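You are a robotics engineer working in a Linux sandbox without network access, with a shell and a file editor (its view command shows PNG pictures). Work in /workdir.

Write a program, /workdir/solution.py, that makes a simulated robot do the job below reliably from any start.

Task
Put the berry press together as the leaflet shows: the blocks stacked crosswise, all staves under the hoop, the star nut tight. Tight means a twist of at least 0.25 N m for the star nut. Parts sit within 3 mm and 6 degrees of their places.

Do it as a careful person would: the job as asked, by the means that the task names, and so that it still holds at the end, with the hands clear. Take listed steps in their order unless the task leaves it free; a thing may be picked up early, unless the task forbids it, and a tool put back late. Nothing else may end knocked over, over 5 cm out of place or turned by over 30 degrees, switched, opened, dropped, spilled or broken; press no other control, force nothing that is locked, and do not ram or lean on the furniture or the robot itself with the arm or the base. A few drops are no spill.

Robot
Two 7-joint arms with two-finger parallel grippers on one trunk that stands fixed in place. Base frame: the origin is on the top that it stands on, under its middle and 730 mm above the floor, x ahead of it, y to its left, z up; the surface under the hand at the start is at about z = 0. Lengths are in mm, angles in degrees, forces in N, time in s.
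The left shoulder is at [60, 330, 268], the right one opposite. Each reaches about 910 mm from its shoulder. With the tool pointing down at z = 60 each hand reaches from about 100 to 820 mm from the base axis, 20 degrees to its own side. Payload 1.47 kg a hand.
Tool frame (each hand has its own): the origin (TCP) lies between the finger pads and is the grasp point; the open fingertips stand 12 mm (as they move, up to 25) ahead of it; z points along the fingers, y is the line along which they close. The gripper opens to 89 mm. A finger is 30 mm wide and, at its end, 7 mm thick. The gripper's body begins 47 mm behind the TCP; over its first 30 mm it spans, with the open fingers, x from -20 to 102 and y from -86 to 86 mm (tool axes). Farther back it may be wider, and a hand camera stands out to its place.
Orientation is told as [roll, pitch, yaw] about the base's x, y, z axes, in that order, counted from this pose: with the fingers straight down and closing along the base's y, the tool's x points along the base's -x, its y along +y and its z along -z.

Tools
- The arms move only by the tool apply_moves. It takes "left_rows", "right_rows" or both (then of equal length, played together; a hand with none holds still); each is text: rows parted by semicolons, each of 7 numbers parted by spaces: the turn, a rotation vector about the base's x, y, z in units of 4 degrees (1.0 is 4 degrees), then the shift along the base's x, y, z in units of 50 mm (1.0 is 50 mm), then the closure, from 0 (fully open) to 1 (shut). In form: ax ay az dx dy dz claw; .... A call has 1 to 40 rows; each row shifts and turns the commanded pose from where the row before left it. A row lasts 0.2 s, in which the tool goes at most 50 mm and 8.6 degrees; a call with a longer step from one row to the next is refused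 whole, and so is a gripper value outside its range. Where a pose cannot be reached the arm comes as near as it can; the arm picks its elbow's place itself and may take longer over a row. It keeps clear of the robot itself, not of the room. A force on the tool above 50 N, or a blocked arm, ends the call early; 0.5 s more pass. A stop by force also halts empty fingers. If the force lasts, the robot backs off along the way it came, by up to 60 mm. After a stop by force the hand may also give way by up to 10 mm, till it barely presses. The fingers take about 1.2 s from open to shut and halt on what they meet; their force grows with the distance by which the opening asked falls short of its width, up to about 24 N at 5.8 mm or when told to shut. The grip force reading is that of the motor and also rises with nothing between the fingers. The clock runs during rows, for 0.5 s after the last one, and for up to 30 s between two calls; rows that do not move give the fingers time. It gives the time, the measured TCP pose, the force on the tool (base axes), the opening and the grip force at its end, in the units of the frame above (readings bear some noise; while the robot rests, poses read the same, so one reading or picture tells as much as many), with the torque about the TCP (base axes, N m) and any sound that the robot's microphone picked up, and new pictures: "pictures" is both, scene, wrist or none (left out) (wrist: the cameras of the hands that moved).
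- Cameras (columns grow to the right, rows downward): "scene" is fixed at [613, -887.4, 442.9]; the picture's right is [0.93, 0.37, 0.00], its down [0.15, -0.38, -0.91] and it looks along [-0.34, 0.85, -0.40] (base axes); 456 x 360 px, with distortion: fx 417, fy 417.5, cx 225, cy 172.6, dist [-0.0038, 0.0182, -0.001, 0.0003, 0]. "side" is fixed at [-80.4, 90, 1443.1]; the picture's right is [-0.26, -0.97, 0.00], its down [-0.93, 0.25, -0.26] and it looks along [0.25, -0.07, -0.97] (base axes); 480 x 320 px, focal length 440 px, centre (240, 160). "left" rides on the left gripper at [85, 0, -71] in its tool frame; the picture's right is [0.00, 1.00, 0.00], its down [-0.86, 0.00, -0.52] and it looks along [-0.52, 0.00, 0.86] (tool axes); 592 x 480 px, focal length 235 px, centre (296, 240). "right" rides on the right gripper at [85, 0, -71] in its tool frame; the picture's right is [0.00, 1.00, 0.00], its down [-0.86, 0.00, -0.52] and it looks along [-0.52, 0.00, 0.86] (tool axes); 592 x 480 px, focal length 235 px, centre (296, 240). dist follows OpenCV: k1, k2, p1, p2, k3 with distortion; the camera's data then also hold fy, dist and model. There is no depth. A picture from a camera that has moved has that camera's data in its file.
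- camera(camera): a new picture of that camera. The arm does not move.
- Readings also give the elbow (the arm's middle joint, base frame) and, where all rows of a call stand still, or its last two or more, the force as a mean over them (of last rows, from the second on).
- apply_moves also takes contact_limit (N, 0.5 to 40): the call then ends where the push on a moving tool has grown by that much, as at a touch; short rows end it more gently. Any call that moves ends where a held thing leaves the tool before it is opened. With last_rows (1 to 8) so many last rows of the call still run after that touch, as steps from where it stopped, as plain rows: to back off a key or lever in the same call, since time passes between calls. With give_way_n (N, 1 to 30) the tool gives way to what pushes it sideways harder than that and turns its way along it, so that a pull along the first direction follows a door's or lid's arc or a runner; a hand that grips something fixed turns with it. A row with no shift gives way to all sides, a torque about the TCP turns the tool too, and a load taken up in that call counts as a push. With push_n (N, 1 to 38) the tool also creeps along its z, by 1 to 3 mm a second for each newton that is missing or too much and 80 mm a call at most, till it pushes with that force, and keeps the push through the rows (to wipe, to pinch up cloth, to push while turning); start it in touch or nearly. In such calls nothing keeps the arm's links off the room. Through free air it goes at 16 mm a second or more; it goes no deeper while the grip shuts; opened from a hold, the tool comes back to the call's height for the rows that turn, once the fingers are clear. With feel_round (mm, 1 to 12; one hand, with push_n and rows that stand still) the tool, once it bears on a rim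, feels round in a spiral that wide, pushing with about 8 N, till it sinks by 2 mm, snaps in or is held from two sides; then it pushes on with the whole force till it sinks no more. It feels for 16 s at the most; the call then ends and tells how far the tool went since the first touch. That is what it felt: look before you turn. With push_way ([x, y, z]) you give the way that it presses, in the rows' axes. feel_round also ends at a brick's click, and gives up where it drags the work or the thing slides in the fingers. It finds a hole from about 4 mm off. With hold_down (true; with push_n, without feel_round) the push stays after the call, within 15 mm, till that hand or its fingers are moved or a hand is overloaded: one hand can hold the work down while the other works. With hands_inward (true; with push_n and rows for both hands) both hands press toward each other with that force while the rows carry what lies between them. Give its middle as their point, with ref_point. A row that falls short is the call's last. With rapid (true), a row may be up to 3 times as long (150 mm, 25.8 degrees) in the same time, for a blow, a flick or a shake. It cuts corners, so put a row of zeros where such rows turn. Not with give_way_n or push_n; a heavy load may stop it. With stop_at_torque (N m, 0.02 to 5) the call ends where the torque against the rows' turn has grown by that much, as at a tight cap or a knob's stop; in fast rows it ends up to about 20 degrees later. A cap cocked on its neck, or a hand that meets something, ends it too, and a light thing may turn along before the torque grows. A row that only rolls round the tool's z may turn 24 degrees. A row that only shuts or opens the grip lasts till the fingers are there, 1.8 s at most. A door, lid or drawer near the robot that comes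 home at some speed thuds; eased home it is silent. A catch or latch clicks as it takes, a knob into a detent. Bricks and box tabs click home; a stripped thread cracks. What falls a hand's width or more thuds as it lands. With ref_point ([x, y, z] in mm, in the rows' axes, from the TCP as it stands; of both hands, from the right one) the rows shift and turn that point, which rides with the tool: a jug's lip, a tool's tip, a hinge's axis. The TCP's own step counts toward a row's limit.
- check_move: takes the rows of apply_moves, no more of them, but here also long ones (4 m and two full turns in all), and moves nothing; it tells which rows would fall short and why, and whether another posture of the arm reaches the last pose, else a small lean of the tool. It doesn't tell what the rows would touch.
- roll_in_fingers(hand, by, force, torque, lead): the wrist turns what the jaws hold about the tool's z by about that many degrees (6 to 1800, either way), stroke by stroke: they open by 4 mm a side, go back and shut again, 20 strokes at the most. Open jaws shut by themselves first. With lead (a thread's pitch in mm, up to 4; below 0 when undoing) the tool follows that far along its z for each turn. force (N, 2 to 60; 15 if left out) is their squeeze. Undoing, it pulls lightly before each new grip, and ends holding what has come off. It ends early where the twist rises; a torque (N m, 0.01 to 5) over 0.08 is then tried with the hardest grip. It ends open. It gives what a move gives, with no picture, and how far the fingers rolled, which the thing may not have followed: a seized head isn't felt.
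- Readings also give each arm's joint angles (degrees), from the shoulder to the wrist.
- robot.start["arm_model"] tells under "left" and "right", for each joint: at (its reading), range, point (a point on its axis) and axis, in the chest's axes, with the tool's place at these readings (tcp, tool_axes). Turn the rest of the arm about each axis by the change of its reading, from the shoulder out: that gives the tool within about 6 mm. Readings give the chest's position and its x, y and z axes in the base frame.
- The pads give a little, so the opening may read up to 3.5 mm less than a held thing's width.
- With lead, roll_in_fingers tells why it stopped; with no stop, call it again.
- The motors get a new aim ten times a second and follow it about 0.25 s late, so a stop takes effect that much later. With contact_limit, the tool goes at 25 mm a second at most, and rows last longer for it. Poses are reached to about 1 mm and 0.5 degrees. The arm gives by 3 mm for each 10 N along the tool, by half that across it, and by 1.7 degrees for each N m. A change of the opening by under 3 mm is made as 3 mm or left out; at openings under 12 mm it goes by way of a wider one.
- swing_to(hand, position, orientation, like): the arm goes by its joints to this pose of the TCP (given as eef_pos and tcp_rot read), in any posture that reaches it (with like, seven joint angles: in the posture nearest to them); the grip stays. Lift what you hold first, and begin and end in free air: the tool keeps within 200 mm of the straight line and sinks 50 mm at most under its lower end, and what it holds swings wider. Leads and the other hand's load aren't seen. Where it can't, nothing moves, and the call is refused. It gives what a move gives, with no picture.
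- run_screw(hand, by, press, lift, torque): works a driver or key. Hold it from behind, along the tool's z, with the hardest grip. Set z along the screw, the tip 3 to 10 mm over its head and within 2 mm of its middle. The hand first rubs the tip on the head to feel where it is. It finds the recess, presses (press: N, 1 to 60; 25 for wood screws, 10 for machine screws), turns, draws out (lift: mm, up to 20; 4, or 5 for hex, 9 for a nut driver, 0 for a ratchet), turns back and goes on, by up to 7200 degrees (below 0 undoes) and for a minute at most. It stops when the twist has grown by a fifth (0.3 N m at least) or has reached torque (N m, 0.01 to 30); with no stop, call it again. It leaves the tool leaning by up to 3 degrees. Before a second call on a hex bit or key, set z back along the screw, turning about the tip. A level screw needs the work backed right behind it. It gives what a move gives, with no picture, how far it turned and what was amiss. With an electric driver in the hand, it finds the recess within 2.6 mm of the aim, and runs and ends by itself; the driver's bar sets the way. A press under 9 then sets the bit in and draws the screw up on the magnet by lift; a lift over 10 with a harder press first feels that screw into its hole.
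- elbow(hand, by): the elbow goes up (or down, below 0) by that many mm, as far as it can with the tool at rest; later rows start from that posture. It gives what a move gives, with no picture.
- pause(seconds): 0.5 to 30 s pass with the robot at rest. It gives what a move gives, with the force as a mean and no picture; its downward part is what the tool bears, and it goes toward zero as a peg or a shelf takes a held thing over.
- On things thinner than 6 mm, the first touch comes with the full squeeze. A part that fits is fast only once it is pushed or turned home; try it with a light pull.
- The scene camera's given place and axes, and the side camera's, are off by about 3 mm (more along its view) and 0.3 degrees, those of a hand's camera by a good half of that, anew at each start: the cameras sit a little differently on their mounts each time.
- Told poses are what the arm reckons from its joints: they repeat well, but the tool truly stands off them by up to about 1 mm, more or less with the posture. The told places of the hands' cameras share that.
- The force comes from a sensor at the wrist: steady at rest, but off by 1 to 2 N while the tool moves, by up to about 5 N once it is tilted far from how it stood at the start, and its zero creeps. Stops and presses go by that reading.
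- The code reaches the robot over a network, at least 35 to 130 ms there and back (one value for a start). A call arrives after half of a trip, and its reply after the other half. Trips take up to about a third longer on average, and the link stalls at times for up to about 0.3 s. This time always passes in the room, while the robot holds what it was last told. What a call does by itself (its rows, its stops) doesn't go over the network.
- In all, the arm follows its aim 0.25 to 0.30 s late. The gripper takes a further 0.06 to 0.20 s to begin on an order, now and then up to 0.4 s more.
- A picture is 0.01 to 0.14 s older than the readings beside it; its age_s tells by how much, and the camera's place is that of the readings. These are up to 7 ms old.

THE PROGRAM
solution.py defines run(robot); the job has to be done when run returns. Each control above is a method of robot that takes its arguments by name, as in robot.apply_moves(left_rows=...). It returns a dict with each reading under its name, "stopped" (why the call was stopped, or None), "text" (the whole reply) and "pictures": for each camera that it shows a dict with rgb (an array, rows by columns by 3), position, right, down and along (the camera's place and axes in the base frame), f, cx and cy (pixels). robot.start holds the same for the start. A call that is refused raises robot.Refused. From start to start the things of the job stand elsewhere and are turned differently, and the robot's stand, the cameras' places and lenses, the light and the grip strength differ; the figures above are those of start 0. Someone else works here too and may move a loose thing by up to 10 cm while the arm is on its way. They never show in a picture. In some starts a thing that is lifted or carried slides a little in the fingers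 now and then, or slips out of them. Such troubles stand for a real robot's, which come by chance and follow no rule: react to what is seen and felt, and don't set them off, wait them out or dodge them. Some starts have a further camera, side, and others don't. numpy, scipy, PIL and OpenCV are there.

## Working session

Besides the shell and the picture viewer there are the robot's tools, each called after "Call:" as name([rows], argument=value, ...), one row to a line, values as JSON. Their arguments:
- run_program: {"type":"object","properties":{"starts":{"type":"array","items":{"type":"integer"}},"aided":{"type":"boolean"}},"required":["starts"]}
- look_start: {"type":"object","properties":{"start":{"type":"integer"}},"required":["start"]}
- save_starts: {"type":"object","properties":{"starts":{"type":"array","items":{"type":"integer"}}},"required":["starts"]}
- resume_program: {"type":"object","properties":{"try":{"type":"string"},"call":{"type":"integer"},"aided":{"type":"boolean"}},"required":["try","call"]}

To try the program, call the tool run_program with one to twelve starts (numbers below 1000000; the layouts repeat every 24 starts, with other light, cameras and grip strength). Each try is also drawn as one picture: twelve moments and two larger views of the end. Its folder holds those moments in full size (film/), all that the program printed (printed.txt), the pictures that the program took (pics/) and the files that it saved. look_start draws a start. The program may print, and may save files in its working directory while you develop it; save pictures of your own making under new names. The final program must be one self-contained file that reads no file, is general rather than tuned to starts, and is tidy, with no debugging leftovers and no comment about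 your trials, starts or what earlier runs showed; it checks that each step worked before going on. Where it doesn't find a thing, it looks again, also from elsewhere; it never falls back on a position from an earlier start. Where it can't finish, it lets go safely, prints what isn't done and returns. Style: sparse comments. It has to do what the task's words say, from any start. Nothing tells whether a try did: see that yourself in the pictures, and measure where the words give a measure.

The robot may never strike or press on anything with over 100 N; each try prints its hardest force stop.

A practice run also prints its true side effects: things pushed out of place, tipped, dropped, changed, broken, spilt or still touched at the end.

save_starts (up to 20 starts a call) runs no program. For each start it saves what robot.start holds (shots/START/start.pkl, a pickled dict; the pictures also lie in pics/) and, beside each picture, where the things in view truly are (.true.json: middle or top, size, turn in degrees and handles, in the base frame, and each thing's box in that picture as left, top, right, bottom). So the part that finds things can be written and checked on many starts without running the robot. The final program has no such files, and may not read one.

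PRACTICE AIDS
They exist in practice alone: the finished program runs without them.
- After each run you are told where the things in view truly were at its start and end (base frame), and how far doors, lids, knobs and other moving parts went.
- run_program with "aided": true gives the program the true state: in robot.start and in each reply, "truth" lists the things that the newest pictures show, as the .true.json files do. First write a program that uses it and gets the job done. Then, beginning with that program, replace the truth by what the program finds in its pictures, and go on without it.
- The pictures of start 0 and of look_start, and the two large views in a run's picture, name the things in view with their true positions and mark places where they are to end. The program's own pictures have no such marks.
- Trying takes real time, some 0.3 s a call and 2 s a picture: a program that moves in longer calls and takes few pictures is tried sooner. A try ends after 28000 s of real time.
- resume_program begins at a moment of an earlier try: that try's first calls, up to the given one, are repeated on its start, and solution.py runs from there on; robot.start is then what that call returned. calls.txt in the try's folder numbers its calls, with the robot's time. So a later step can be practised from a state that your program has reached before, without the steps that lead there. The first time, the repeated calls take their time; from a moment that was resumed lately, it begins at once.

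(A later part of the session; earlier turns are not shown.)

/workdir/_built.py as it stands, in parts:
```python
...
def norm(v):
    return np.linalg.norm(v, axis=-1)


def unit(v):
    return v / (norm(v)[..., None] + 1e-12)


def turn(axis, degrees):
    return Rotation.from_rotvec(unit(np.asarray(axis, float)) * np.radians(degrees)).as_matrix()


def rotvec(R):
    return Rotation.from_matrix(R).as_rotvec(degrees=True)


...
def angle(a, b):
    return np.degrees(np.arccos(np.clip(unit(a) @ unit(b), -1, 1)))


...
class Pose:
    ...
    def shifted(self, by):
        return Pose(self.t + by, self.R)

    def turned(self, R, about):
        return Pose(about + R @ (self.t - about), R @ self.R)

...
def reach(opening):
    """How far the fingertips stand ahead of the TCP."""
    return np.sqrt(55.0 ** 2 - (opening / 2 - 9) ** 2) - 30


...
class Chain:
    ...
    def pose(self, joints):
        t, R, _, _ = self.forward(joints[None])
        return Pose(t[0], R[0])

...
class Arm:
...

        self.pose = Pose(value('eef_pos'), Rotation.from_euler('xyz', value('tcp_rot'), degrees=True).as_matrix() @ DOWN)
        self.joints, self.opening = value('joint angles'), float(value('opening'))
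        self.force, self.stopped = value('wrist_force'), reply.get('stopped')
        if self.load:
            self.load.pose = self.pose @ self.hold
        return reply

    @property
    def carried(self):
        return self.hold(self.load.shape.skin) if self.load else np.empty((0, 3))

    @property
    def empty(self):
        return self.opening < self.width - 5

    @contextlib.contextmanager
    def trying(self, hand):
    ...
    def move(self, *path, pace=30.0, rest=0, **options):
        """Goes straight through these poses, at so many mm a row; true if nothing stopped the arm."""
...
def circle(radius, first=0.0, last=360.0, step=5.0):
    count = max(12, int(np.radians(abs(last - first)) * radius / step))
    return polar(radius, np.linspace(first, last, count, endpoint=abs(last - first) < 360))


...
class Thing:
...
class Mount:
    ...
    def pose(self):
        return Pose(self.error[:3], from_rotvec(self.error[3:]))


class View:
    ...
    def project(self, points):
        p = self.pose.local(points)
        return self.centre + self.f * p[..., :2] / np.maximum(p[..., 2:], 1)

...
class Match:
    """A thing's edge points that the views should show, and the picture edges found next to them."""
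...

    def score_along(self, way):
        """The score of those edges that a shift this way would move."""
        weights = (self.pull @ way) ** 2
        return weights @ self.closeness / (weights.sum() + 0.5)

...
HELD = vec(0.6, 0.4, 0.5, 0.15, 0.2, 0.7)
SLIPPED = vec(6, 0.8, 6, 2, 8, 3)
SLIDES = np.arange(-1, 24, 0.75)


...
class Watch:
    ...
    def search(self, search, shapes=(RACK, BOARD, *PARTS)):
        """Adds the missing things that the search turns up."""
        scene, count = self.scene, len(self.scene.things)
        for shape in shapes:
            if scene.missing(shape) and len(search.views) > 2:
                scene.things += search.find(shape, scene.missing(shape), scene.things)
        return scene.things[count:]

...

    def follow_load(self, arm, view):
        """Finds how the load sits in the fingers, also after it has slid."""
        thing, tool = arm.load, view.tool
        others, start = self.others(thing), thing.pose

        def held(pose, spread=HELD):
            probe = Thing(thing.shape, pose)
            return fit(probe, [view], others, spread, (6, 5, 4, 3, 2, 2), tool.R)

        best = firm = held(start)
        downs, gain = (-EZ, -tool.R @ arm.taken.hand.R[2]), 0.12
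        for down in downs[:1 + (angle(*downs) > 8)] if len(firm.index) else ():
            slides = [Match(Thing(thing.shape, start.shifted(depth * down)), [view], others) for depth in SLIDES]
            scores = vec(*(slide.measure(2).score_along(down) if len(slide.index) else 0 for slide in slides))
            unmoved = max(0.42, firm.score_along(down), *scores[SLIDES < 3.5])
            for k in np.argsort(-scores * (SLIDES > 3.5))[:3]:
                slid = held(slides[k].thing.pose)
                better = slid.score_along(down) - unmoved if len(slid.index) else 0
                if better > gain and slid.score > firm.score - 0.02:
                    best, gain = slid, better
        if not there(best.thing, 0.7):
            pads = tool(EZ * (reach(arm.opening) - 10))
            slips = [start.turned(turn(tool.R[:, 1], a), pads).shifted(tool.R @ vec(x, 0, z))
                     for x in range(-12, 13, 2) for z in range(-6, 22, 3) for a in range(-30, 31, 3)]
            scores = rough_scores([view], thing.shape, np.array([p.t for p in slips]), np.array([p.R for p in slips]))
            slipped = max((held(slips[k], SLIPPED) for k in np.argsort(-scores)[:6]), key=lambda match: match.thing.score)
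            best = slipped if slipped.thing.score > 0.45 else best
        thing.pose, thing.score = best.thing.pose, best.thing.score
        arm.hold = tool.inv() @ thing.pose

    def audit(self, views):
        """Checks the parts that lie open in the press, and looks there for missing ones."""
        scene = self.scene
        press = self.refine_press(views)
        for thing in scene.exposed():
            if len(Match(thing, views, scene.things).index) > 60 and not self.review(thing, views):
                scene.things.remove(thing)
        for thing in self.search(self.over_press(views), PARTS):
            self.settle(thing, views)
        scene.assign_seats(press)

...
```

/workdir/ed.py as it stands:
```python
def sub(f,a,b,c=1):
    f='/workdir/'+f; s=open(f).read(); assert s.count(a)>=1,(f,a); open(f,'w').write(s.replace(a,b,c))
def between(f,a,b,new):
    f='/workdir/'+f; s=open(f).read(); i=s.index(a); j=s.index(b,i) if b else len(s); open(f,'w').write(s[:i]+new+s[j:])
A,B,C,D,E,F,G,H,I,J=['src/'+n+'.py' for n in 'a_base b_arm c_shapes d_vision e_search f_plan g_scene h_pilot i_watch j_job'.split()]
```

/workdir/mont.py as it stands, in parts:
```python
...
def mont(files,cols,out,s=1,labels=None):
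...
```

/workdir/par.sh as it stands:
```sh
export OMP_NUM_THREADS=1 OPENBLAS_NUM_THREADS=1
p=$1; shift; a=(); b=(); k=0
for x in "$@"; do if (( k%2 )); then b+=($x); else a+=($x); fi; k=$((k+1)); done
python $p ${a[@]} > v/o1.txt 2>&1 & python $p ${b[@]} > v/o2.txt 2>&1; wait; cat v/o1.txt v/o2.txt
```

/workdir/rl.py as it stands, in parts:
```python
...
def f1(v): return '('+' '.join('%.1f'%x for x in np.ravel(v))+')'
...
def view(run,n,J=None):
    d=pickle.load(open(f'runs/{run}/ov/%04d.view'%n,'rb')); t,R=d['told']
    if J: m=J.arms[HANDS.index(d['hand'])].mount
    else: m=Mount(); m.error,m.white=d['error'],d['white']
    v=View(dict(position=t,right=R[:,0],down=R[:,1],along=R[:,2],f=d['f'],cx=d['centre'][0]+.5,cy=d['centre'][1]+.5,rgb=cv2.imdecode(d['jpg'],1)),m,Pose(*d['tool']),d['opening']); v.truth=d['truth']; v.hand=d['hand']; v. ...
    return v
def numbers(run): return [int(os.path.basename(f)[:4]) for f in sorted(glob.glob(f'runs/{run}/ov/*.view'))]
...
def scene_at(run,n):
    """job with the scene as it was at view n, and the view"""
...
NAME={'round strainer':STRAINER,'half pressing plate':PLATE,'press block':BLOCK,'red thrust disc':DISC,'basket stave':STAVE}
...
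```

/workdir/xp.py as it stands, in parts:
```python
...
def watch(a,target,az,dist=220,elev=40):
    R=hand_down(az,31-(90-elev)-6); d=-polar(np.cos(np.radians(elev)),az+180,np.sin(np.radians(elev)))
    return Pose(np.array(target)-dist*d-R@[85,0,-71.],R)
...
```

View /workdir/v/a.png

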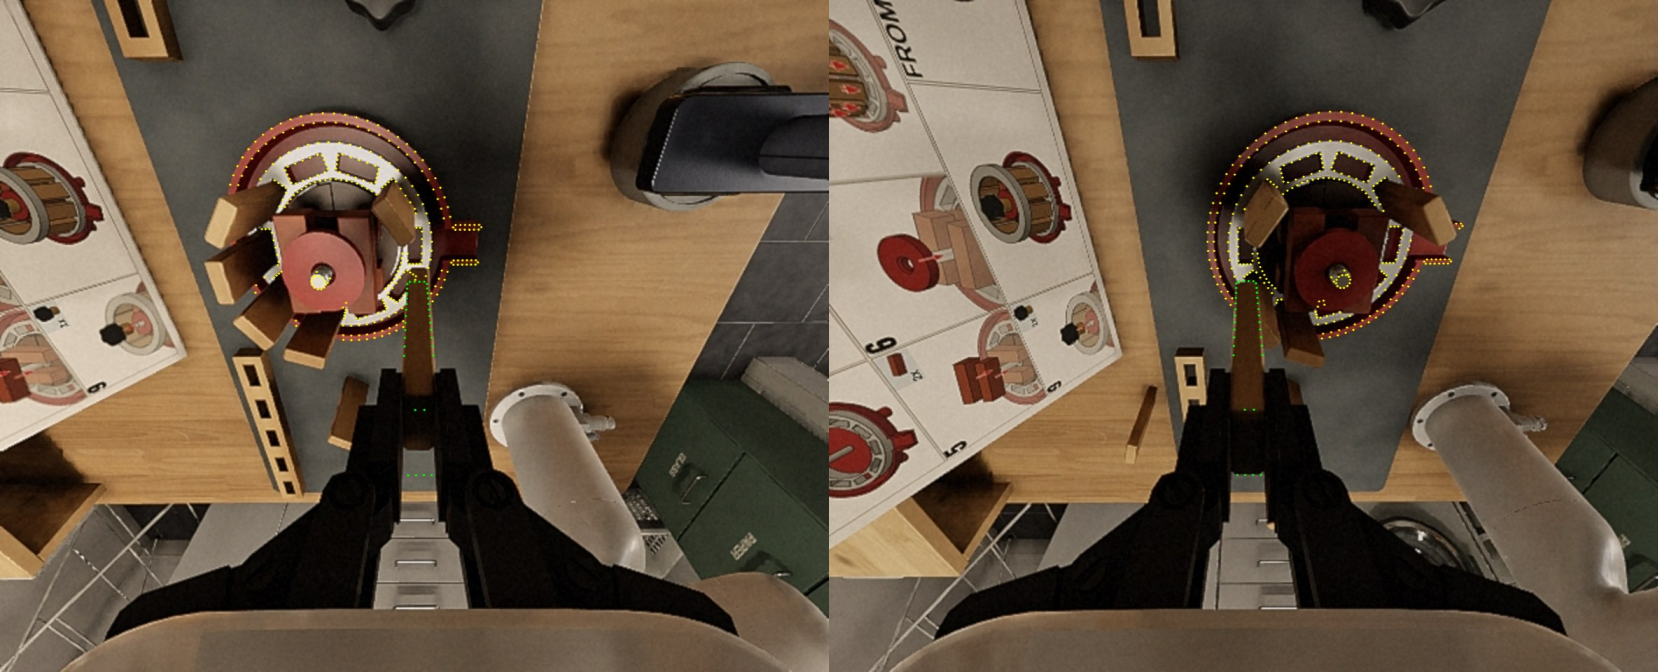

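View /workdir/v/b.png

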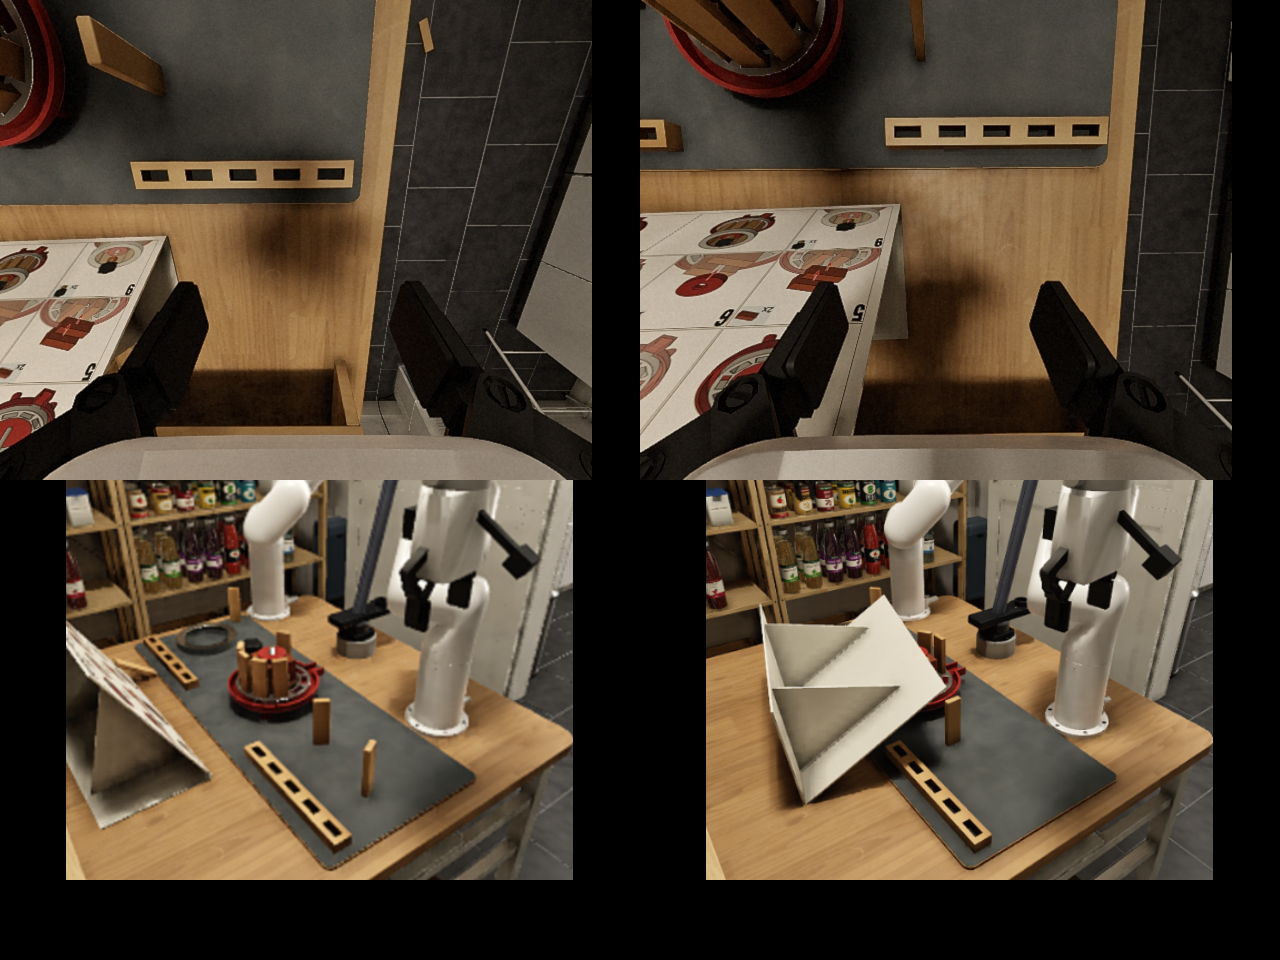

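```bash
cd /workdir; python - <<'E'
import re,glob,numpy as np
for f in sorted(glob.glob('runs/*/log.txt')):
    n=0
    for l in open(f):
        if 'left the tool' in l: print(f[5:-8],l.strip()[:110],'LEFT TOOL')
        m=re.search(r'load (.*?) \(.*in hand \((.*?)\) \((.*?)\) ?(ERR\((.*?)\) true y(\S+) t(\S+))?',l)
        if not m: continue
        n+=1
        d=np.array(m[2].split(),float); r=np.array(m[3].split(),float); e=np.array(m[5].split(),float) if m[5] else np.zeros(3)
        tt=float(m[7]) if m[5] else 0; tt=min(tt%90,90-tt%90)
        if np.linalg.norm(d)>2 or np.linalg.norm(r)>2 or abs(e[2])>2.5 or tt>=2: print(f[5:-8],l.split()[0],m[1],d,r,'err',e,'tilt',tt)
E
```

```text
022_start0 136 strainer [1.2 0.2 1.6] [ 0.  -0.3  0. ] err [-0.1 -1.1  1.4] tilt 1.0
022_start0 284 block [-0.4  0.2  0.7] [-0.1  2.3 -0. ] err [ 0.7  0.4 -0.1] tilt 0.0
022_start0 287 block [ 0.6  0.2 -0.1] [-0.  0.  0.] err [0.6 1.  0.1] tilt 2.0
022_start1 119   183  147       . apply r (341.8 85.8 124.0) (-0.1 29.9 -60.3) F (-0.4 0.5 -0.5) op 0.0 j7 -104 stopped i LEFT TOOL
022_start1 180 half plate [-2.3 -0.3  0.8] [-0.5 -0.5 -3.5] err [ 0.2  0.9 -1.9] tilt 0.0
022_start1 202   335  282       . swing r (352.8 75.7 260.1) (0.4 0.4 -92.9) F (1.7 -0.3 1.3) op 12.9 j7 -33 stopped (rig LEFT TOOL
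023_start0 151 half plate [-2.8 -1.5  2.1] [-0.6 -1.1 -0.6] err [-0.3 -3.  -2.9] tilt 0.0
023_start0 153 half plate [0.2 0.1 0.1] [-0.   0.1 -0.1] err [-0.9 -2.5 -2.8] tilt 1.0
023_start0 194 block [ 2.6 -0.  -1.4] [-0.4  8.3  0. ] err [-0.1 -2.1 -3. ] tilt 0.0
023_start0 196 block [0. 0. 0.] [0. 0. 0.] err [-0.6 -1.3 -3.7] tilt 8.0
023_start0 216 block [1.8 0.  2.2] [-0.9  4.3  2.5] err [-0.2 -0.1 -2.9] tilt 3.0
023_start0 218 block [13.2 -0.3  4.5] [0.5 9.  0.2] err [-0.4 13.4 -4.7] tilt 7.0
023_start0 220 block [15.6 -0.  -6.3] [-0.4 20.2  1.3] err [0. 0. 0.] tilt 0
023_start0 222 block [ 5.5 -0.1  4.9] [-0.4 18.9  0.8] err [0. 0. 0.] tilt 0
023_start1 111 strainer [-2.8  0.8  5.4] [0.2 0.5 0.2] err [-1.1  1.2  0.6] tilt 1.0
023_start1 113 strainer [-0.3 -0.4 -0.1] [ 0.  -0.   0.1] err [-0.4  1.5  0.6] tilt 2.0
023_start1 196 block [ 3.1  0.  -2.2] [-0.2  0.5 -0.4] err [ 0.2  4.2 -0.1] tilt 0.0
023_start1 448 stave [ 7.1 -0.1 -7.5] [ 0.1 -5.7 -0.5] err [ 6.9 -4.   7.3] tilt 0.0
023_start1 450 stave [0.2 0.1 0. ] [-0.  0.  0.] err [ 5.9 -4.   8.8] tilt 6.0
023_start1 540 stave [ 6.6 -0.4 -6.6] [ 0.4 -5.1 -0.7] err [ 6.1 -3.2  6.5] tilt 0.0
023_start1 542 stave [0.1 0.  0. ] [-0. -0.  0.] err [ 6.  -4.   7.6] tilt 5.0
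023_start1 670 stave [ 7.8 -0.5 -7.7] [ 0.7 -5.7 -1.2] err [ 7.4 -4.   7. ] tilt 0.0
023_start1 672 stave [-0.   0.1  0. ] [ 0.  -0.   0.1] err [ 6.6 -3.8  8.4] tilt 6.0
023_start1 708 stave [7.6 0.2 0.5] [-0.6 -2.6  0.6] err [ 8.  -4.2 14.6] tilt 1.0
023_start1 713 stave [-0.1  0.2 -0. ] [-0.   0.   0.2] err [ 7.7 -4.9 14.6] tilt 3.0
023_start1 718 stave [-0.  0. -0.] [-0.  0.  0.] err [ 7.5 -4.1 13.8] tilt 3.0
023_start1 723 stave [-0.5 -0.3  4.1] [ 0.4 -3.1 -0.4] err [ 7.7 -4.4 10. ] tilt 3.0
023_start1 724  1158 1303       . apply l (356.2 79.9 253.0) (-0.6 2.6 150.4) F (-0.4 0.2 1.4) op 0.0 j7 11 stopped in ro LEFT TOOL
024_start1 378 stave [ 0.3 -0.1  4.3] [ 0.  -0.  -0.1] err [0. 0. 0.] tilt 0
024_start1 396 stave [ 0.1 -0.1  3. ] [-0.   0.1 -0. ] err [-1.2 -1.  -2.4] tilt 0.0
024_start1 398 stave [-0.1 -0.1 -0.1] [-0.   0.2 -0.1] err [-1.1 -1.  -2.7] tilt 0.0
024_start1 625  1214 1444       . apply r (225.2 55.0 190.4) (-0.2 0.1 -119.8) F (0.1 0.8 -0.3) op 0.0 j7 6 stopped in ro LEFT TOOL
024_start1 653 block [ 0.9 -0.2  0.1] [-0.  -0.  -0.4] err [-0.5  1.6  0.5] tilt 2.0
024_start1 655 block [-0.2  0.  -0. ] [-0.  -0.1  0.1] err [-0.3  1.9  0.4] tilt 2.0
025_start1 396 stave [-0.5 -0.2  3.6] [-0.   0.1 -0.1] err [-1.1 -0.8 -4.1] tilt 0.0
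025_start1 398 stave [-0.3 -0.1 -0.4] [ 0.   0.1 -0.1] err [-1.4 -1.6 -3.4] tilt 0.0
025_start1 443 stave [11.  -0.1  6.4] [-0.  -0.  -0.1] err [  0.3  -0.7 -13.7] tilt 0.0
025_start1 445 stave [11.  -0.1  6. ] [-0.  0. -0.] err [0. 0. 0.] tilt 0
025_start1 447 stave [10.   0.1  5.6] [ 0.  -0.   0.1] err [0. 0. 0.] tilt 0
027_start0 246 block [ 0.2 -0.   0.1] [-0. -0. -0.] err [-1.5  2.7  9.1] tilt 17.0
027_start0 248 block [-0.1  0.  -0.1] [-0.  0.  0.] err [-0.9  2.7  5. ] tilt 10.0
027_start2 185   303  285       . apply l (26.8 171.3 105.7) (0.1 29.7 -100.2) F (0.5 -0.4 1.0) op 0.0 j7 -171 stopped in LEFT TOOL
027_start2 403 stave [-0.2  0.3  6.3] [-0.   0.   0.3] err [-1.  -0.8 -1.6] tilt 0.0
027_start2 426 stave [ 0.2 -0.1  0.2] [ 0.  -0.  -0.1] err [-1.1 -1.   4.2] tilt 1.0
027_start2 428 stave [0.1 0.2 0. ] [-0.   0.   0.2] err [-0.2 -0.1  4.5] tilt 1.0
027_start2 444 stave [-0.1 -0.3  4.3] [ 0.  -0.  -0.2] err [-0.3 -0.4 -0.3] tilt 0.0
027_start2 484 stave [-0.1 -0.   4.3] [ 0.  0. -0.] err [0. 0. 0.] tilt 0
028_start5 284   484  563       . apply r (389.7 -245.9 148.7) (0.0 0.1 -165.1) F (-0.6 0.2 -0.2) op 8.8 j7 -1 stopped in LEFT TOOL
028_start5 360   590  677       . apply l (429.1 245.8 177.3) (0.0 0.0 -132.0) F (0.3 0.4 -0.2) op 0.0 j7 61 stopped in r LEFT TOOL
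028_start5 545 stave [0.6 0.6 0.1] [0.  0.  0.6] err [ 0.3 -2.1  0.9] tilt 4.0
028_start5 547 stave [0.4 0.  0. ] [ 0.   0.  -0.3] err [ 0.7 -2.1 -0.3] tilt 4.0
028_start5 605   989 1172       . apply l (363.8 104.8 166.2) (-0.3 0.0 88.1) F (0.0 0.2 0.1) op 0.0 j7 -56 stopped in ro LEFT TOOL
028_start6 203 block [ 0.1 -0.1  0.1] [ 0.   0.  -0.1] err [0.4 0.4 0.7] tilt 3.0
028_start6 205 block [ 0.4 -0.   0.3] [-0.   0.   0.1] err [-0.2  0.1  1.2] tilt 3.0
028_start6 245   434  501       . swing l (238.0 203.5 193.3) (3.9 58.1 35.1) F (-0.1 0.5 0.5) op 43.2 j7 -154 stopped (l LEFT TOOL
028_start6 638 stave [ 1.7 -0.6  0.5] [-0.   0.  -0.2] err [ 0.9  0.8 -0.6] tilt 2.0
028_start6 640 stave [ 0.3 -0.   0.2] [ 0.  0. -0.] err [ 0.8  0.7 -0.8] tilt 2.0
031_start3 186 block [-0.3  0.  -0.4] [ 0.   0.  -0.1] err [-0.2 -0.  -0.2] tilt 2.0
031_start3 188 block [ 0.2  0.2 -0. ] [-0.   0.  -0.1] err [ 0.4  0.2 -0.4] tilt 2.0
031_start3 304 block [-16.8   0.1   6.7] [  1.4 -32.4  -1.2] err [-1.8  0.8 -0.1] tilt 32.0
031_start3 309 block [-0.3 -0.5 -0.2] [-0.   0.  -0.2] err [ 0.4  0.2 -0.5] tilt 33.0
031_start3 314 block [ 0.1 -0.6 -0.1] [ 0.   0.  -0.4] err [ 0.4 -0.2 -0.4] tilt 33.0
031_start3 319 block [-0.  -0.4 -0.1] [ 0.   0.  -0.2] err [ 0.1 -0.2 -0. ] tilt 33.0
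031_start3 324 block [ 0.1 -0.1  0. ] [-0.   0.   0.1] err [-0.3 -0.3 -0.5] tilt 33.0
031_start3 329 block [-0.1 -0.  -0.1] [-0.   0.   0.1] err [-0.1 -0.5 -0.4] tilt 33.0
031_start3 334 block [ 0.1 -0.1  0.1] [-0.   0.   0.1] err [-0.1 -0.6 -0.3] tilt 33.0
031_start3 339 block [-0.1  0.1 -0. ] [-0.   0.   0.2] err [-0.1 -0.7 -0.1] tilt 33.0
031_start3 344 block [ 0.2 -0.1  0. ] [-0.   0.   0.1] err [-0.  -0.9 -0.1] tilt 33.0
031_start7 133 strainer [-2.8  0.   4.4] [-0.   0.1 -0.1] err [ 0.2 -0.1  0.2] tilt 0.0
031_start7 154 half plate [-0.1 -0.2  0. ] [-0.  -0.   0.5] err [-0.7 -1.5 -0.8] tilt 4.0
031_start7 156 half plate [-0.4 -0.1 -0.2] [-0.  0.  0.] err [-0.1 -0.4 -0.9] tilt 4.0
031_start7 243   418  456       . apply r (212.6 -419.1 101.4) (0.0 -29.9 169.8) F (0.3 -0.3 0.2) op 0.0 j7 -8 stopped in LEFT TOOL
031_start7 302 block [ 0.4 -0.2  4.1] [-0.   0.1  0.3] err [-0.1  0.1 -0.8] tilt 0.0
031_start7 518 stave [-0.2 -0.1 10.9] [-0. -0. -0.] err [ 0.1  0.7 -1.7] tilt 1.0
031_start7 535   930 1033       . swing r (341.1 105.2 242.0) (0.1 -59.9 -0.2) F (0.3 -0.1 -0.3) op 0.0 j7 -58 stopped (r LEFT TOOL
031_start7 614 stave [-0.3 -0.3 11.7] [ 0.   0.  -0.2] err [0. 0. 0.] tilt 0
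031_start9 161 stave [ 0.2 -0.7  0.2] [ 0.  -0.  -0.5] err [0.3 2.  9.8] tilt 0.0
031_start9 163 stave [ 0.2 -0.3  0. ] [-0.   0.  -0.2] err [ 1.3  1.9 10. ] tilt 0.0
031_start9 380   616  609       . apply r (320.4 -81.4 120.3) (0.1 0.2 -119.9) F (-0.5 -0.3 0.1) op 38.8 j7 -17 stopped i LEFT TOOL
031_start9 476 stave [-0.1 -0.1  4.1] [-0.  0. -0.] err [-0.4  1.8 -1.6] tilt 0.0
031_start9 530 stave [-0.1 -0.1  5.8] [ 0.   0.  -0.1] err [ 0.7 -2.5  1.5] tilt 0.0
031_start9 564 stave [-0.3  0.2 -0.2] [0.  0.  0.2] err [ 0.3 -2.8  2.3] tilt 2.0
031_start9 566 stave [-0.1  0.  -0.1] [ 0. -0.  0.] err [ 0.6 -3.2  2.4] tilt 2.0
031_start9 632 stave [-0.1 -0.1  0. ] [ 0.  -0.  -0.1] err [-0.1 -2.7  2.1] tilt 2.0
031_start9 634 stave [-0.2  0.2 -0.2] [-0.   0.   0.1] err [-0.1 -2.4  1.6] tilt 2.0
031_start9 666 stave [-0.2 -0.2 -0.1] [-0.   0.  -0.1] err [ 2.8 -1.1  0.9] tilt 2.0
031_start9 668 stave [-0.2 -0.2 -0.2] [-0.   0.  -0.2] err [ 3.1 -1.3  1.4] tilt 2.0
031_start9 728 stave [-0.1 -0.3 -0. ] [-0.   0.  -0.2] err [ 0.3  1.8 11.4] tilt 5.0
031_start9 733 stave [-0.  -0.3  0. ] [-0.   0.  -0.3] err [ 0.4  1.9 11.5] tilt 5.0
031_start9 738 stave [-0.1  0.1 -0. ] [-0.   0.   0.1] err [ 0.9  1.5 11. ] tilt 5.0
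031_start9 743 stave [-0.1  0.1 -0. ] [-0.   0.   0.1] err [ 0.5  1.7 11.6] tilt 5.0
031_start9 749 stave [-0.  0. -0.] [-0.  0.  0.] err [-1.7  0.4 11. ] tilt 5.0
031_start9 751 stave [0.2 0.1 0. ] [0.  0.  0.1] err [-1.2  0.4 11.3] tilt 5.0
```

```bash
cd /workdir; cat > t1.py <<'E'
from rl import *
ims=[]
for run,n in [('031_start9',728),('031_start9',749),('031_start9',709),('031_start9',530),('028_start5',545),('031_start7',518),('031_start7',614),('027_start2',426),('027_start2',403),('028_start6',638)]:
    J,arm,v=scene_at(run,n); t=arm.load
    g=(255*(v.rgb[170:360,266:326,::-1]/255.)**0.55).astype(np.uint8); s=4
    im=cv2.resize(g,None,fx=s,fy=s,interpolation=cv2.INTER_CUBIC)
    m=Match(t,[v],J.scene.things)
    for u,w in v.project(t.pose(t.shape.points[m.index])):
        cv2.circle(im,(int((u+.5-266)*s),int((w+.5-170)*s)),1,(0,255,0),-1)
    ims.append(im)
mont(ims[:7],7,'v/a.png',1,labels=['728 s11 t5','749 s11 t5','709','530','545 t4','518 s11','614 s12'])
E
python t1.py
```

```text
(no output)
```

View /workdir/v/a.png

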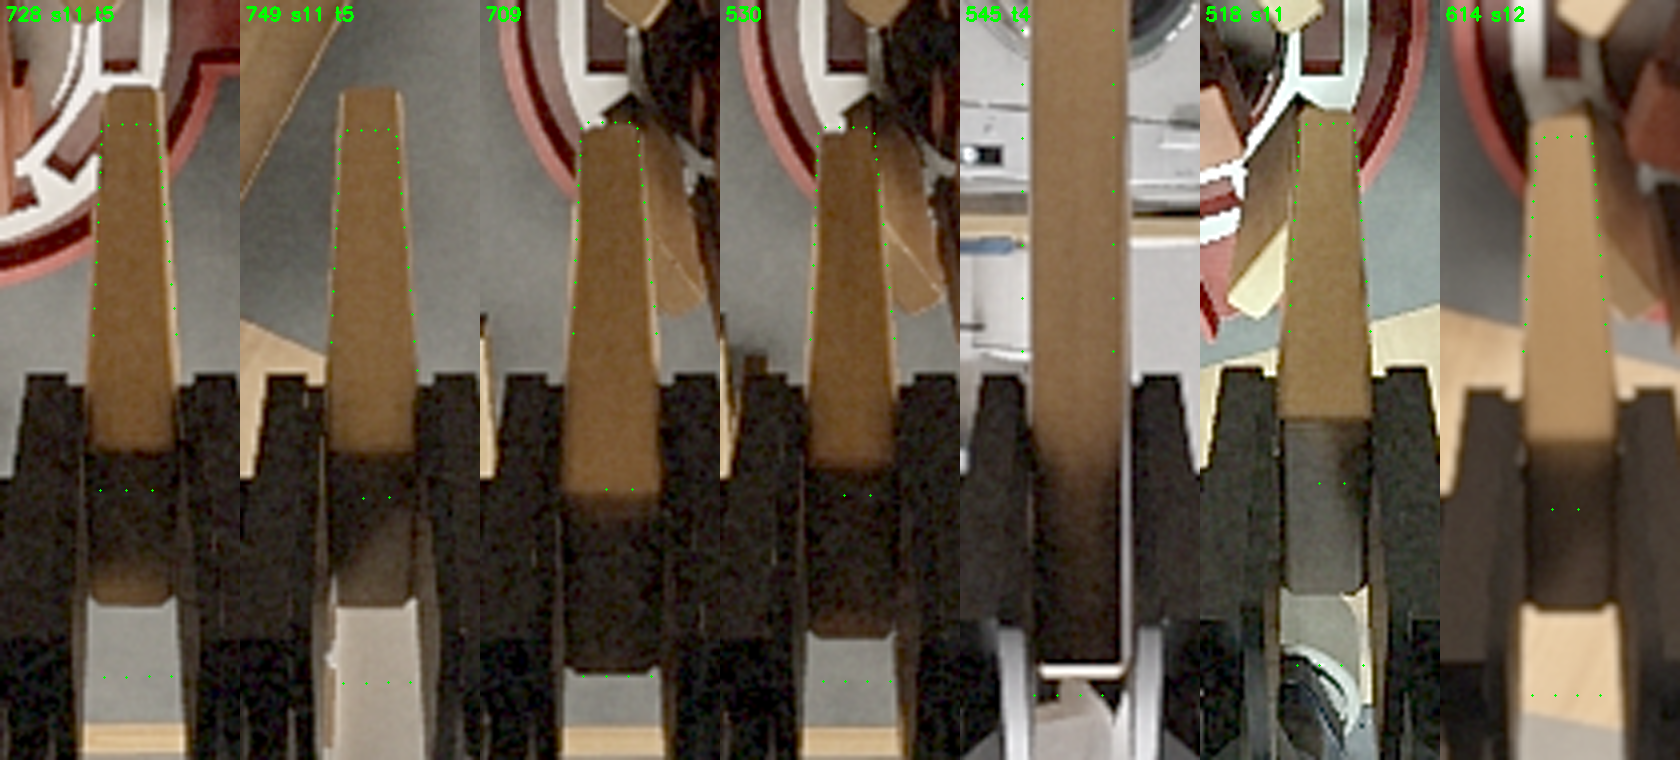

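```bash
cd /workdir; cp -r src /tmp/src_ctx5; python - <<'E'
from ed import *
between(D,'    def score_along','    @property\n    def coverage','''    def score_across(self, axis):
        """The score of those edges that a shift across this axis would move."""
        weights = 1 - (unit(self.pull) @ axis) ** 2
        return weights @ self.closeness / (weights.sum() + 1)

''')
between(I,'    def follow_load','    def audit','''    def follow_load(self, arm, view):
        """Finds how the load sits in the fingers, also after it has slid or turned between the pads."""
        thing, tool = arm.load, view.tool
        others, start, closing = self.others(thing), thing.pose, tool.R[:, 1]
        pads = tool(EZ * (reach(arm.opening) - 10))

        def held(pose, spread, spans):
            match = fit(Thing(thing.shape, pose), [view], others, spread, spans, tool.R)
            if len(match.index) < 10:
                return -1, match
            return match.score_across(closing) + match.score / 2, match

        worth, best = held(start, HELD, (6, 5, 4, 3, 2, 2))
        worth = max(worth, held(start, SLIPPED, (3, 3, 2))[0] - 0.05, 0.55) + 0.15
        downs = (-EZ, -tool.R @ arm.taken.hand.R[2])
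        tilts = range(-36, 37, 4) if norm(np.cross(thing.middle - pads, EZ)) > 8 else range(-6, 7, 3)
        for down in downs[:1 + (angle(*downs) > 8)]:
            for depth, tilt in itertools.product(range(0, 21, 3), tilts):
                value, match = held(start.turned(turn(closing, tilt), pads).shifted(depth * down), SLIPPED, (5, 3, 2))
                value -= start.gap(match.thing.pose)[1] / 150
                if value > worth:
                    worth, best = value, match
        thing.pose, thing.score = best.thing.pose, best.thing.score
        arm.hold = tool.inv() @ thing.pose

''')
sub(I,'''SLIPPED = vec(6, 0.8, 6, 2, 8, 3)
SLIDES = np.arange(-1, 24, 0.75)
''','''SLIPPED = vec(1.2, 0.4, 2, 0.15, 2, 0.7)
''')
E
cat > t_load.py <<'E'
import sys
from rl import *
def tr(t,truth):
    L=[k for k in truth if NAME.get(k['name']) is t.shape]
    if not L: return None
    k=min(L,key=lambda k:norm(np.array(k['centre'])-t.middle))
    if norm(t.middle-k['centre'])>30: return None
    a=angle(t.pose.R[:,2],EZ); f=lambda x:min(x,180-x)
    return np.r_[t.middle-k['centre'],f(a)-f(k['tilt'])]
for run in sys.argv[1:]:
  N=0;TT=0
  for n in numbers(run):
    if not os.path.exists(f'runs/{run}/ov/%04d_load.jpg'%n): continue
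    try: J,arm,v=scene_at(run,n)
    except Exception as e: continue
    t=arm.load; h=arm.hold; e0=tr(t,v.truth); T=time.time()
    J.watch.follow_load(arm,v); e=tr(t,v.truth); d=arm.hold(t.shape.middle)-h(t.shape.middle); r=rotvec(arm.hold.R@h.R.T); N+=1; TT+=time.time()-T
    if norm(d)>float(os.environ.get("M",1.8)) or norm(r)>1.5 or e is not None and (norm(e[:3])>3 or abs(e[3])>2): print(run,n,t.shape.name,'sc %.2f'%t.score,'moved',f1(d),f1(r),'err',e0 is not None and f1(e0),'->',e is not None and f1(e))
  print(run,N,'%.2fs each'%(TT/max(N,1)))
E
bash par.sh t_load.py 031_start9 031_start7 031_start3 028_start5 028_start6 027_start0 027_start2 028_start4
```

```text
031_start9 161 stave sc 0.50 moved (-1.6 -0.3 10.7) (-0.0 0.0 -0.2) err (0.5 1.3 10.0 0.1) -> (-1.0 0.7 -0.7 0.1)
031_start9 163 stave sc 0.43 moved (3.2 -0.3 8.0) (0.0 3.2 -0.3) err (1.2 1.5 10.0 0.1) -> (3.9 3.4 2.0 3.2)
031_start9 253 block sc 0.24 moved (9.1 -0.0 3.7) (-0.0 15.3 0.1) err (-0.5 -0.5 -0.8 -0.9) -> (-2.4 2.8 -10.0 14.3)
031_start9 312 block sc 0.59 moved (2.2 0.0 -0.5) (-0.0 0.7 0.3) err (-0.4 0.5 1.4 -0.8) -> (1.7 0.5 0.7 -0.4)
031_start9 476 stave sc 0.49 moved (2.1 -0.1 2.8) (-0.0 1.2 -0.0) err (-0.4 1.7 2.5 0.2) -> (1.0 0.0 -0.3 1.1)
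031_start9 530 stave sc 0.46 moved (-2.8 0.0 7.3) (-0.0 -1.3 0.0) err (0.6 -2.6 7.3 0.2) -> (0.6 0.2 -0.0 1.4)
031_start9 564 stave sc 0.40 moved (-0.3 0.2 -0.2) (0.0 0.0 0.2) err (0.5 -3.1 2.1 -1.7) -> (0.3 -2.8 2.3 -1.7)
031_start9 566 stave sc 0.34 moved (-0.1 0.0 -0.1) (0.0 -0.0 0.0) err (0.6 -3.3 2.3 -1.7) -> (0.6 -3.2 2.4 -1.7)
031_start9 598 stave sc 0.35 moved (-0.1 -0.1 0.1) (0.0 0.0 -0.1) err (0.6 -2.9 1.8 -0.8) -> (0.7 -2.8 1.7 -0.8)
031_start9 600 stave sc 0.31 moved (-0.1 -0.0 -0.0) (0.0 0.0 -0.0) err (0.2 -3.2 1.4 -0.8) -> (0.2 -3.2 1.4 -0.8)
031_start9 632 stave sc 0.50 moved (-3.4 -0.2 1.7) (-0.0 -2.2 -0.1) err (-0.3 -2.8 2.1 -1.9) -> (-0.1 0.6 0.4 0.2)
031_start9 666 stave sc 0.46 moved (-0.2 -0.2 -0.1) (-0.0 0.0 -0.1) err (2.9 -1.3 0.8 -1.8) -> (2.8 -1.1 0.9 -1.8)
031_start9 668 stave sc 0.45 moved (-0.2 -0.2 -0.2) (-0.0 0.0 -0.2) err (3.2 -1.6 1.2 -1.8) -> (3.1 -1.3 1.4 -1.8)
031_start9 728 stave sc 0.48 moved (2.9 -0.0 9.9) (0.0 5.6 -0.0) err (0.0 1.7 11.4 -4.7) -> (0.0 -1.2 1.4 0.4)
031_start9 733 stave sc 0.55 moved (0.6 -0.4 11.6) (-0.0 4.2 -0.2) err (0.1 1.9 11.5 -4.9) -> (0.5 1.2 -0.1 -0.9)
031_start9 738 stave sc 0.51 moved (2.3 0.1 11.0) (-0.0 5.8 0.0) err (1.0 1.4 11.0 -4.9) -> (1.0 -1.0 -0.0 0.7)
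031_start9 743 stave sc 0.54 moved (2.6 0.1 10.7) (-0.0 5.2 0.1) err (0.6 1.7 11.6 -4.9) -> (0.6 -0.9 0.9 0.2)
031_start9 749 stave sc 0.54 moved (1.6 -0.1 11.1) (0.0 4.1 -0.1) err (-1.7 0.4 11.0 -4.8) -> (-0.4 1.3 -0.1 -1.1)
031_start9 751 stave sc 0.45 moved (4.6 0.0 9.8) (0.0 6.8 0.0) err (-1.4 0.3 11.3 -4.8) -> (2.6 2.5 1.5 1.6)
031_start9 57 0.24s each
031_start3 304 block sc 0.53 moved (-16.1 -0.3 5.8) (-0.1 -32.8 -0.3) err (-5.3 -5.5 16.5 -31.9) -> (-1.4 0.7 1.0 0.7)
031_start3 25 0.40s each
028_start6 203 block sc 0.42 moved (0.1 -0.1 0.1) (0.0 0.0 -0.1) err (0.3 0.5 0.8 -2.7) -> (0.4 0.4 0.7 -2.8)
028_start6 205 block sc 0.40 moved (0.4 -0.0 0.3) (-0.0 0.0 0.1) err (-0.2 0.6 1.2 -2.8) -> (-0.2 0.1 1.2 -2.7)
028_start6 287 block sc 0.59 moved (0.1 -0.0 3.8) (0.0 11.2 -0.0) err (-0.6 -0.6 1.0 0.2) -> (-4.0 -0.6 -0.8 11.3)
028_start6 600 stave sc 0.48 moved (-3.6 -0.2 1.9) (-0.0 -1.6 -0.1) err (0.6 0.1 1.9 0.1) -> (0.4 -0.1 -2.2 1.5)
028_start6 638 stave sc 0.60 moved (2.2 -0.6 1.6) (0.0 -0.8 -0.1) err (0.5 0.3 1.1 -1.8) -> (0.2 0.9 -1.5 -1.3)
028_start6 659 stave sc 0.47 moved (2.2 -0.1 -0.1) (0.0 2.1 -0.1) err (0.9 0.5 0.1 0.1) -> (2.9 1.2 0.2 2.2)
028_start6 56 0.35s each
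027_start2 306 block sc 0.45 moved (2.3 0.1 -0.2) (0.0 3.7 -0.0) err (0.5 -1.0 -1.1 -0.9) -> (0.6 1.0 0.2 2.6)
027_start2 403 stave sc 0.42 moved (0.4 0.3 6.0) (-0.0 0.7 0.3) err (-0.7 -0.5 4.7 0.2) -> (-0.4 -1.0 -1.3 0.8)
027_start2 426 stave sc 0.49 moved (-0.3 -0.1 5.7) (0.0 1.2 -0.1) err (-1.3 -1.0 4.4 -0.7) -> (-1.4 -0.6 -1.3 0.2)
027_start2 428 stave sc 0.52 moved (1.6 0.2 4.6) (-0.0 2.3 0.2) err (-0.1 0.1 4.5 -0.7) -> (0.6 -1.3 -0.1 1.0)
027_start2 444 stave sc 0.53 moved (-1.8 -0.3 5.8) (0.0 0.1 -0.2) err (-0.6 -0.5 4.0 0.1) -> (-0.3 1.3 -1.8 0.1)
027_start2 465 stave sc 0.46 moved (1.9 -0.1 -0.6) (0.0 1.8 -0.1) err False -> False
027_start2 484 stave sc 0.52 moved (2.1 0.1 3.7) (0.0 2.2 0.0) err False -> False
027_start2 547 stave sc 0.47 moved (2.4 -0.1 -0.3) (0.0 2.2 -0.0) err (0.3 0.5 -0.3 0.2) -> (2.6 1.3 -0.0 2.2)
027_start2 565 stave sc 0.63 moved (-0.3 -0.1 0.9) (-0.0 4.6 0.6) err (-0.4 1.0 0.9 -0.8) -> (-1.2 1.5 0.7 3.8)
027_start2 49 0.38s each
031_start7 133 strainer sc 0.60 moved (-2.7 0.0 4.2) (-0.0 0.5 -0.1) err (0.1 -0.4 5.4 0.3) -> (0.2 -0.1 0.4 0.4)
031_start7 154 half plate sc 0.34 moved (-0.1 -0.2 0.0) (-0.0 -0.0 0.5) err (-0.9 -1.6 -0.8 -3.6) -> (-0.7 -1.5 -0.8 -3.6)
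031_start7 156 half plate sc 0.34 moved (-0.4 -0.1 -0.2) (-0.0 0.0 0.0) err (-0.1 -0.8 -1.1 -3.9) -> (-0.1 -0.4 -0.9 -3.9)
031_start7 302 block sc 0.65 moved (0.9 -0.2 3.8) (-0.0 1.7 0.1) err (-0.5 -0.1 3.3 0.1) -> (0.4 0.1 -0.5 1.7)
031_start7 518 stave sc 0.53 moved (-0.5 -0.1 10.7) (-0.0 -0.5 -0.0) err (0.3 0.6 9.2 -0.8) -> (-0.2 0.8 -1.5 -0.5)
031_start7 594 stave sc 0.58 moved (-0.1 0.5 1.8) (0.0 -0.5 0.0) err False -> False
031_start7 614 stave sc 0.49 moved (-1.2 -0.2 12.5) (0.0 -0.0 -0.2) err False -> False
031_start7 48 0.26s each
028_start5 266 block sc 0.63 moved (-0.4 0.1 -0.5) (-0.0 2.9 0.1) err (0.7 -0.1 -0.2 0.3) -> (0.3 -0.2 0.3 3.2)
028_start5 455 stave sc 0.45 moved (2.0 -0.1 -0.3) (0.0 2.3 -0.1) err False -> False
028_start5 526 stave sc 0.42 moved (2.3 -0.1 -0.5) (0.0 2.6 -0.1) err (0.8 1.0 0.1 0.1) -> (3.0 0.4 0.6 2.5)
028_start5 545 stave sc 0.44 moved (1.3 0.5 3.4) (0.0 -5.3 0.4) err (0.8 -1.6 1.4 -3.8) -> (-0.8 0.2 -1.4 1.3)
028_start5 547 stave sc 0.53 moved (0.0 0.0 2.7) (0.0 0.8 -0.3) err (0.6 -2.0 0.1 -3.9) -> (-0.6 0.0 -1.3 -3.3)
028_start5 567 stave sc 0.36 moved (2.2 0.0 -1.2) (-0.0 2.6 0.0) err (1.1 -1.4 0.6 0.1) -> (2.4 -3.2 1.9 2.7)
028_start5 588 stave sc 0.59 moved (3.4 -0.2 -0.5) (0.0 1.5 -0.5) err False -> False
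028_start5 46 0.31s each
027_start0 246 block sc 0.39 moved (5.5 -0.0 3.7) (-0.0 8.8 0.0) err (-1.6 2.8 9.4 -16.6) -> (-1.5 -0.1 3.4 -8.6)
027_start0 248 block sc 0.36 moved (4.8 -0.1 3.7) (0.0 9.4 -0.2) err (-0.9 2.7 4.9 -9.6) -> (-0.7 0.4 -0.7 -1.0)
027_start0 413 stave sc 0.49 moved (-0.1 -0.1 2.3) (0.0 0.2 -0.1) err (-1.0 -0.2 0.3 -0.6) -> (-1.1 -0.0 -2.0 -0.5)
027_start0 451 stave sc 0.48 moved (0.0 -0.1 2.5) (0.0 0.3 -0.0) err (-0.6 -0.7 0.3 -0.6) -> (-0.5 -0.7 -2.2 -0.3)
027_start0 453 stave sc 0.48 moved (2.3 0.1 0.0) (0.0 1.8 0.1) err (0.5 -0.9 -0.0 0.1) -> (1.8 -2.9 -0.1 1.9)
027_start0 530 stave sc 0.47 moved (1.9 0.0 0.2) (-0.0 3.2 0.0) err (-0.2 -0.6 -0.8 0.3) -> (1.6 -1.2 -1.0 2.9)
027_start0 50 0.31s each
028_start4 264 block sc 0.52 moved (-0.7 0.2 1.8) (0.0 0.8 0.1) err (0.1 -0.2 -0.1 0.1) -> (-0.7 0.0 -1.8 0.9)
028_start4 415 stave sc 0.50 moved (2.4 -0.0 -0.2) (0.0 1.9 -0.0) err False -> False
028_start4 540 stave sc 0.42 moved (-0.2 0.1 2.1) (-0.0 0.7 0.2) err (0.7 0.6 0.3 0.3) -> (-0.4 2.2 -0.6 0.4)
028_start4 542 stave sc 0.47 moved (-0.1 0.1 1.3) (-0.0 3.4 0.5) err (0.6 -0.9 0.2 0.2) -> (-0.1 0.1 -0.4 3.3)
028_start4 42 0.28s each
```

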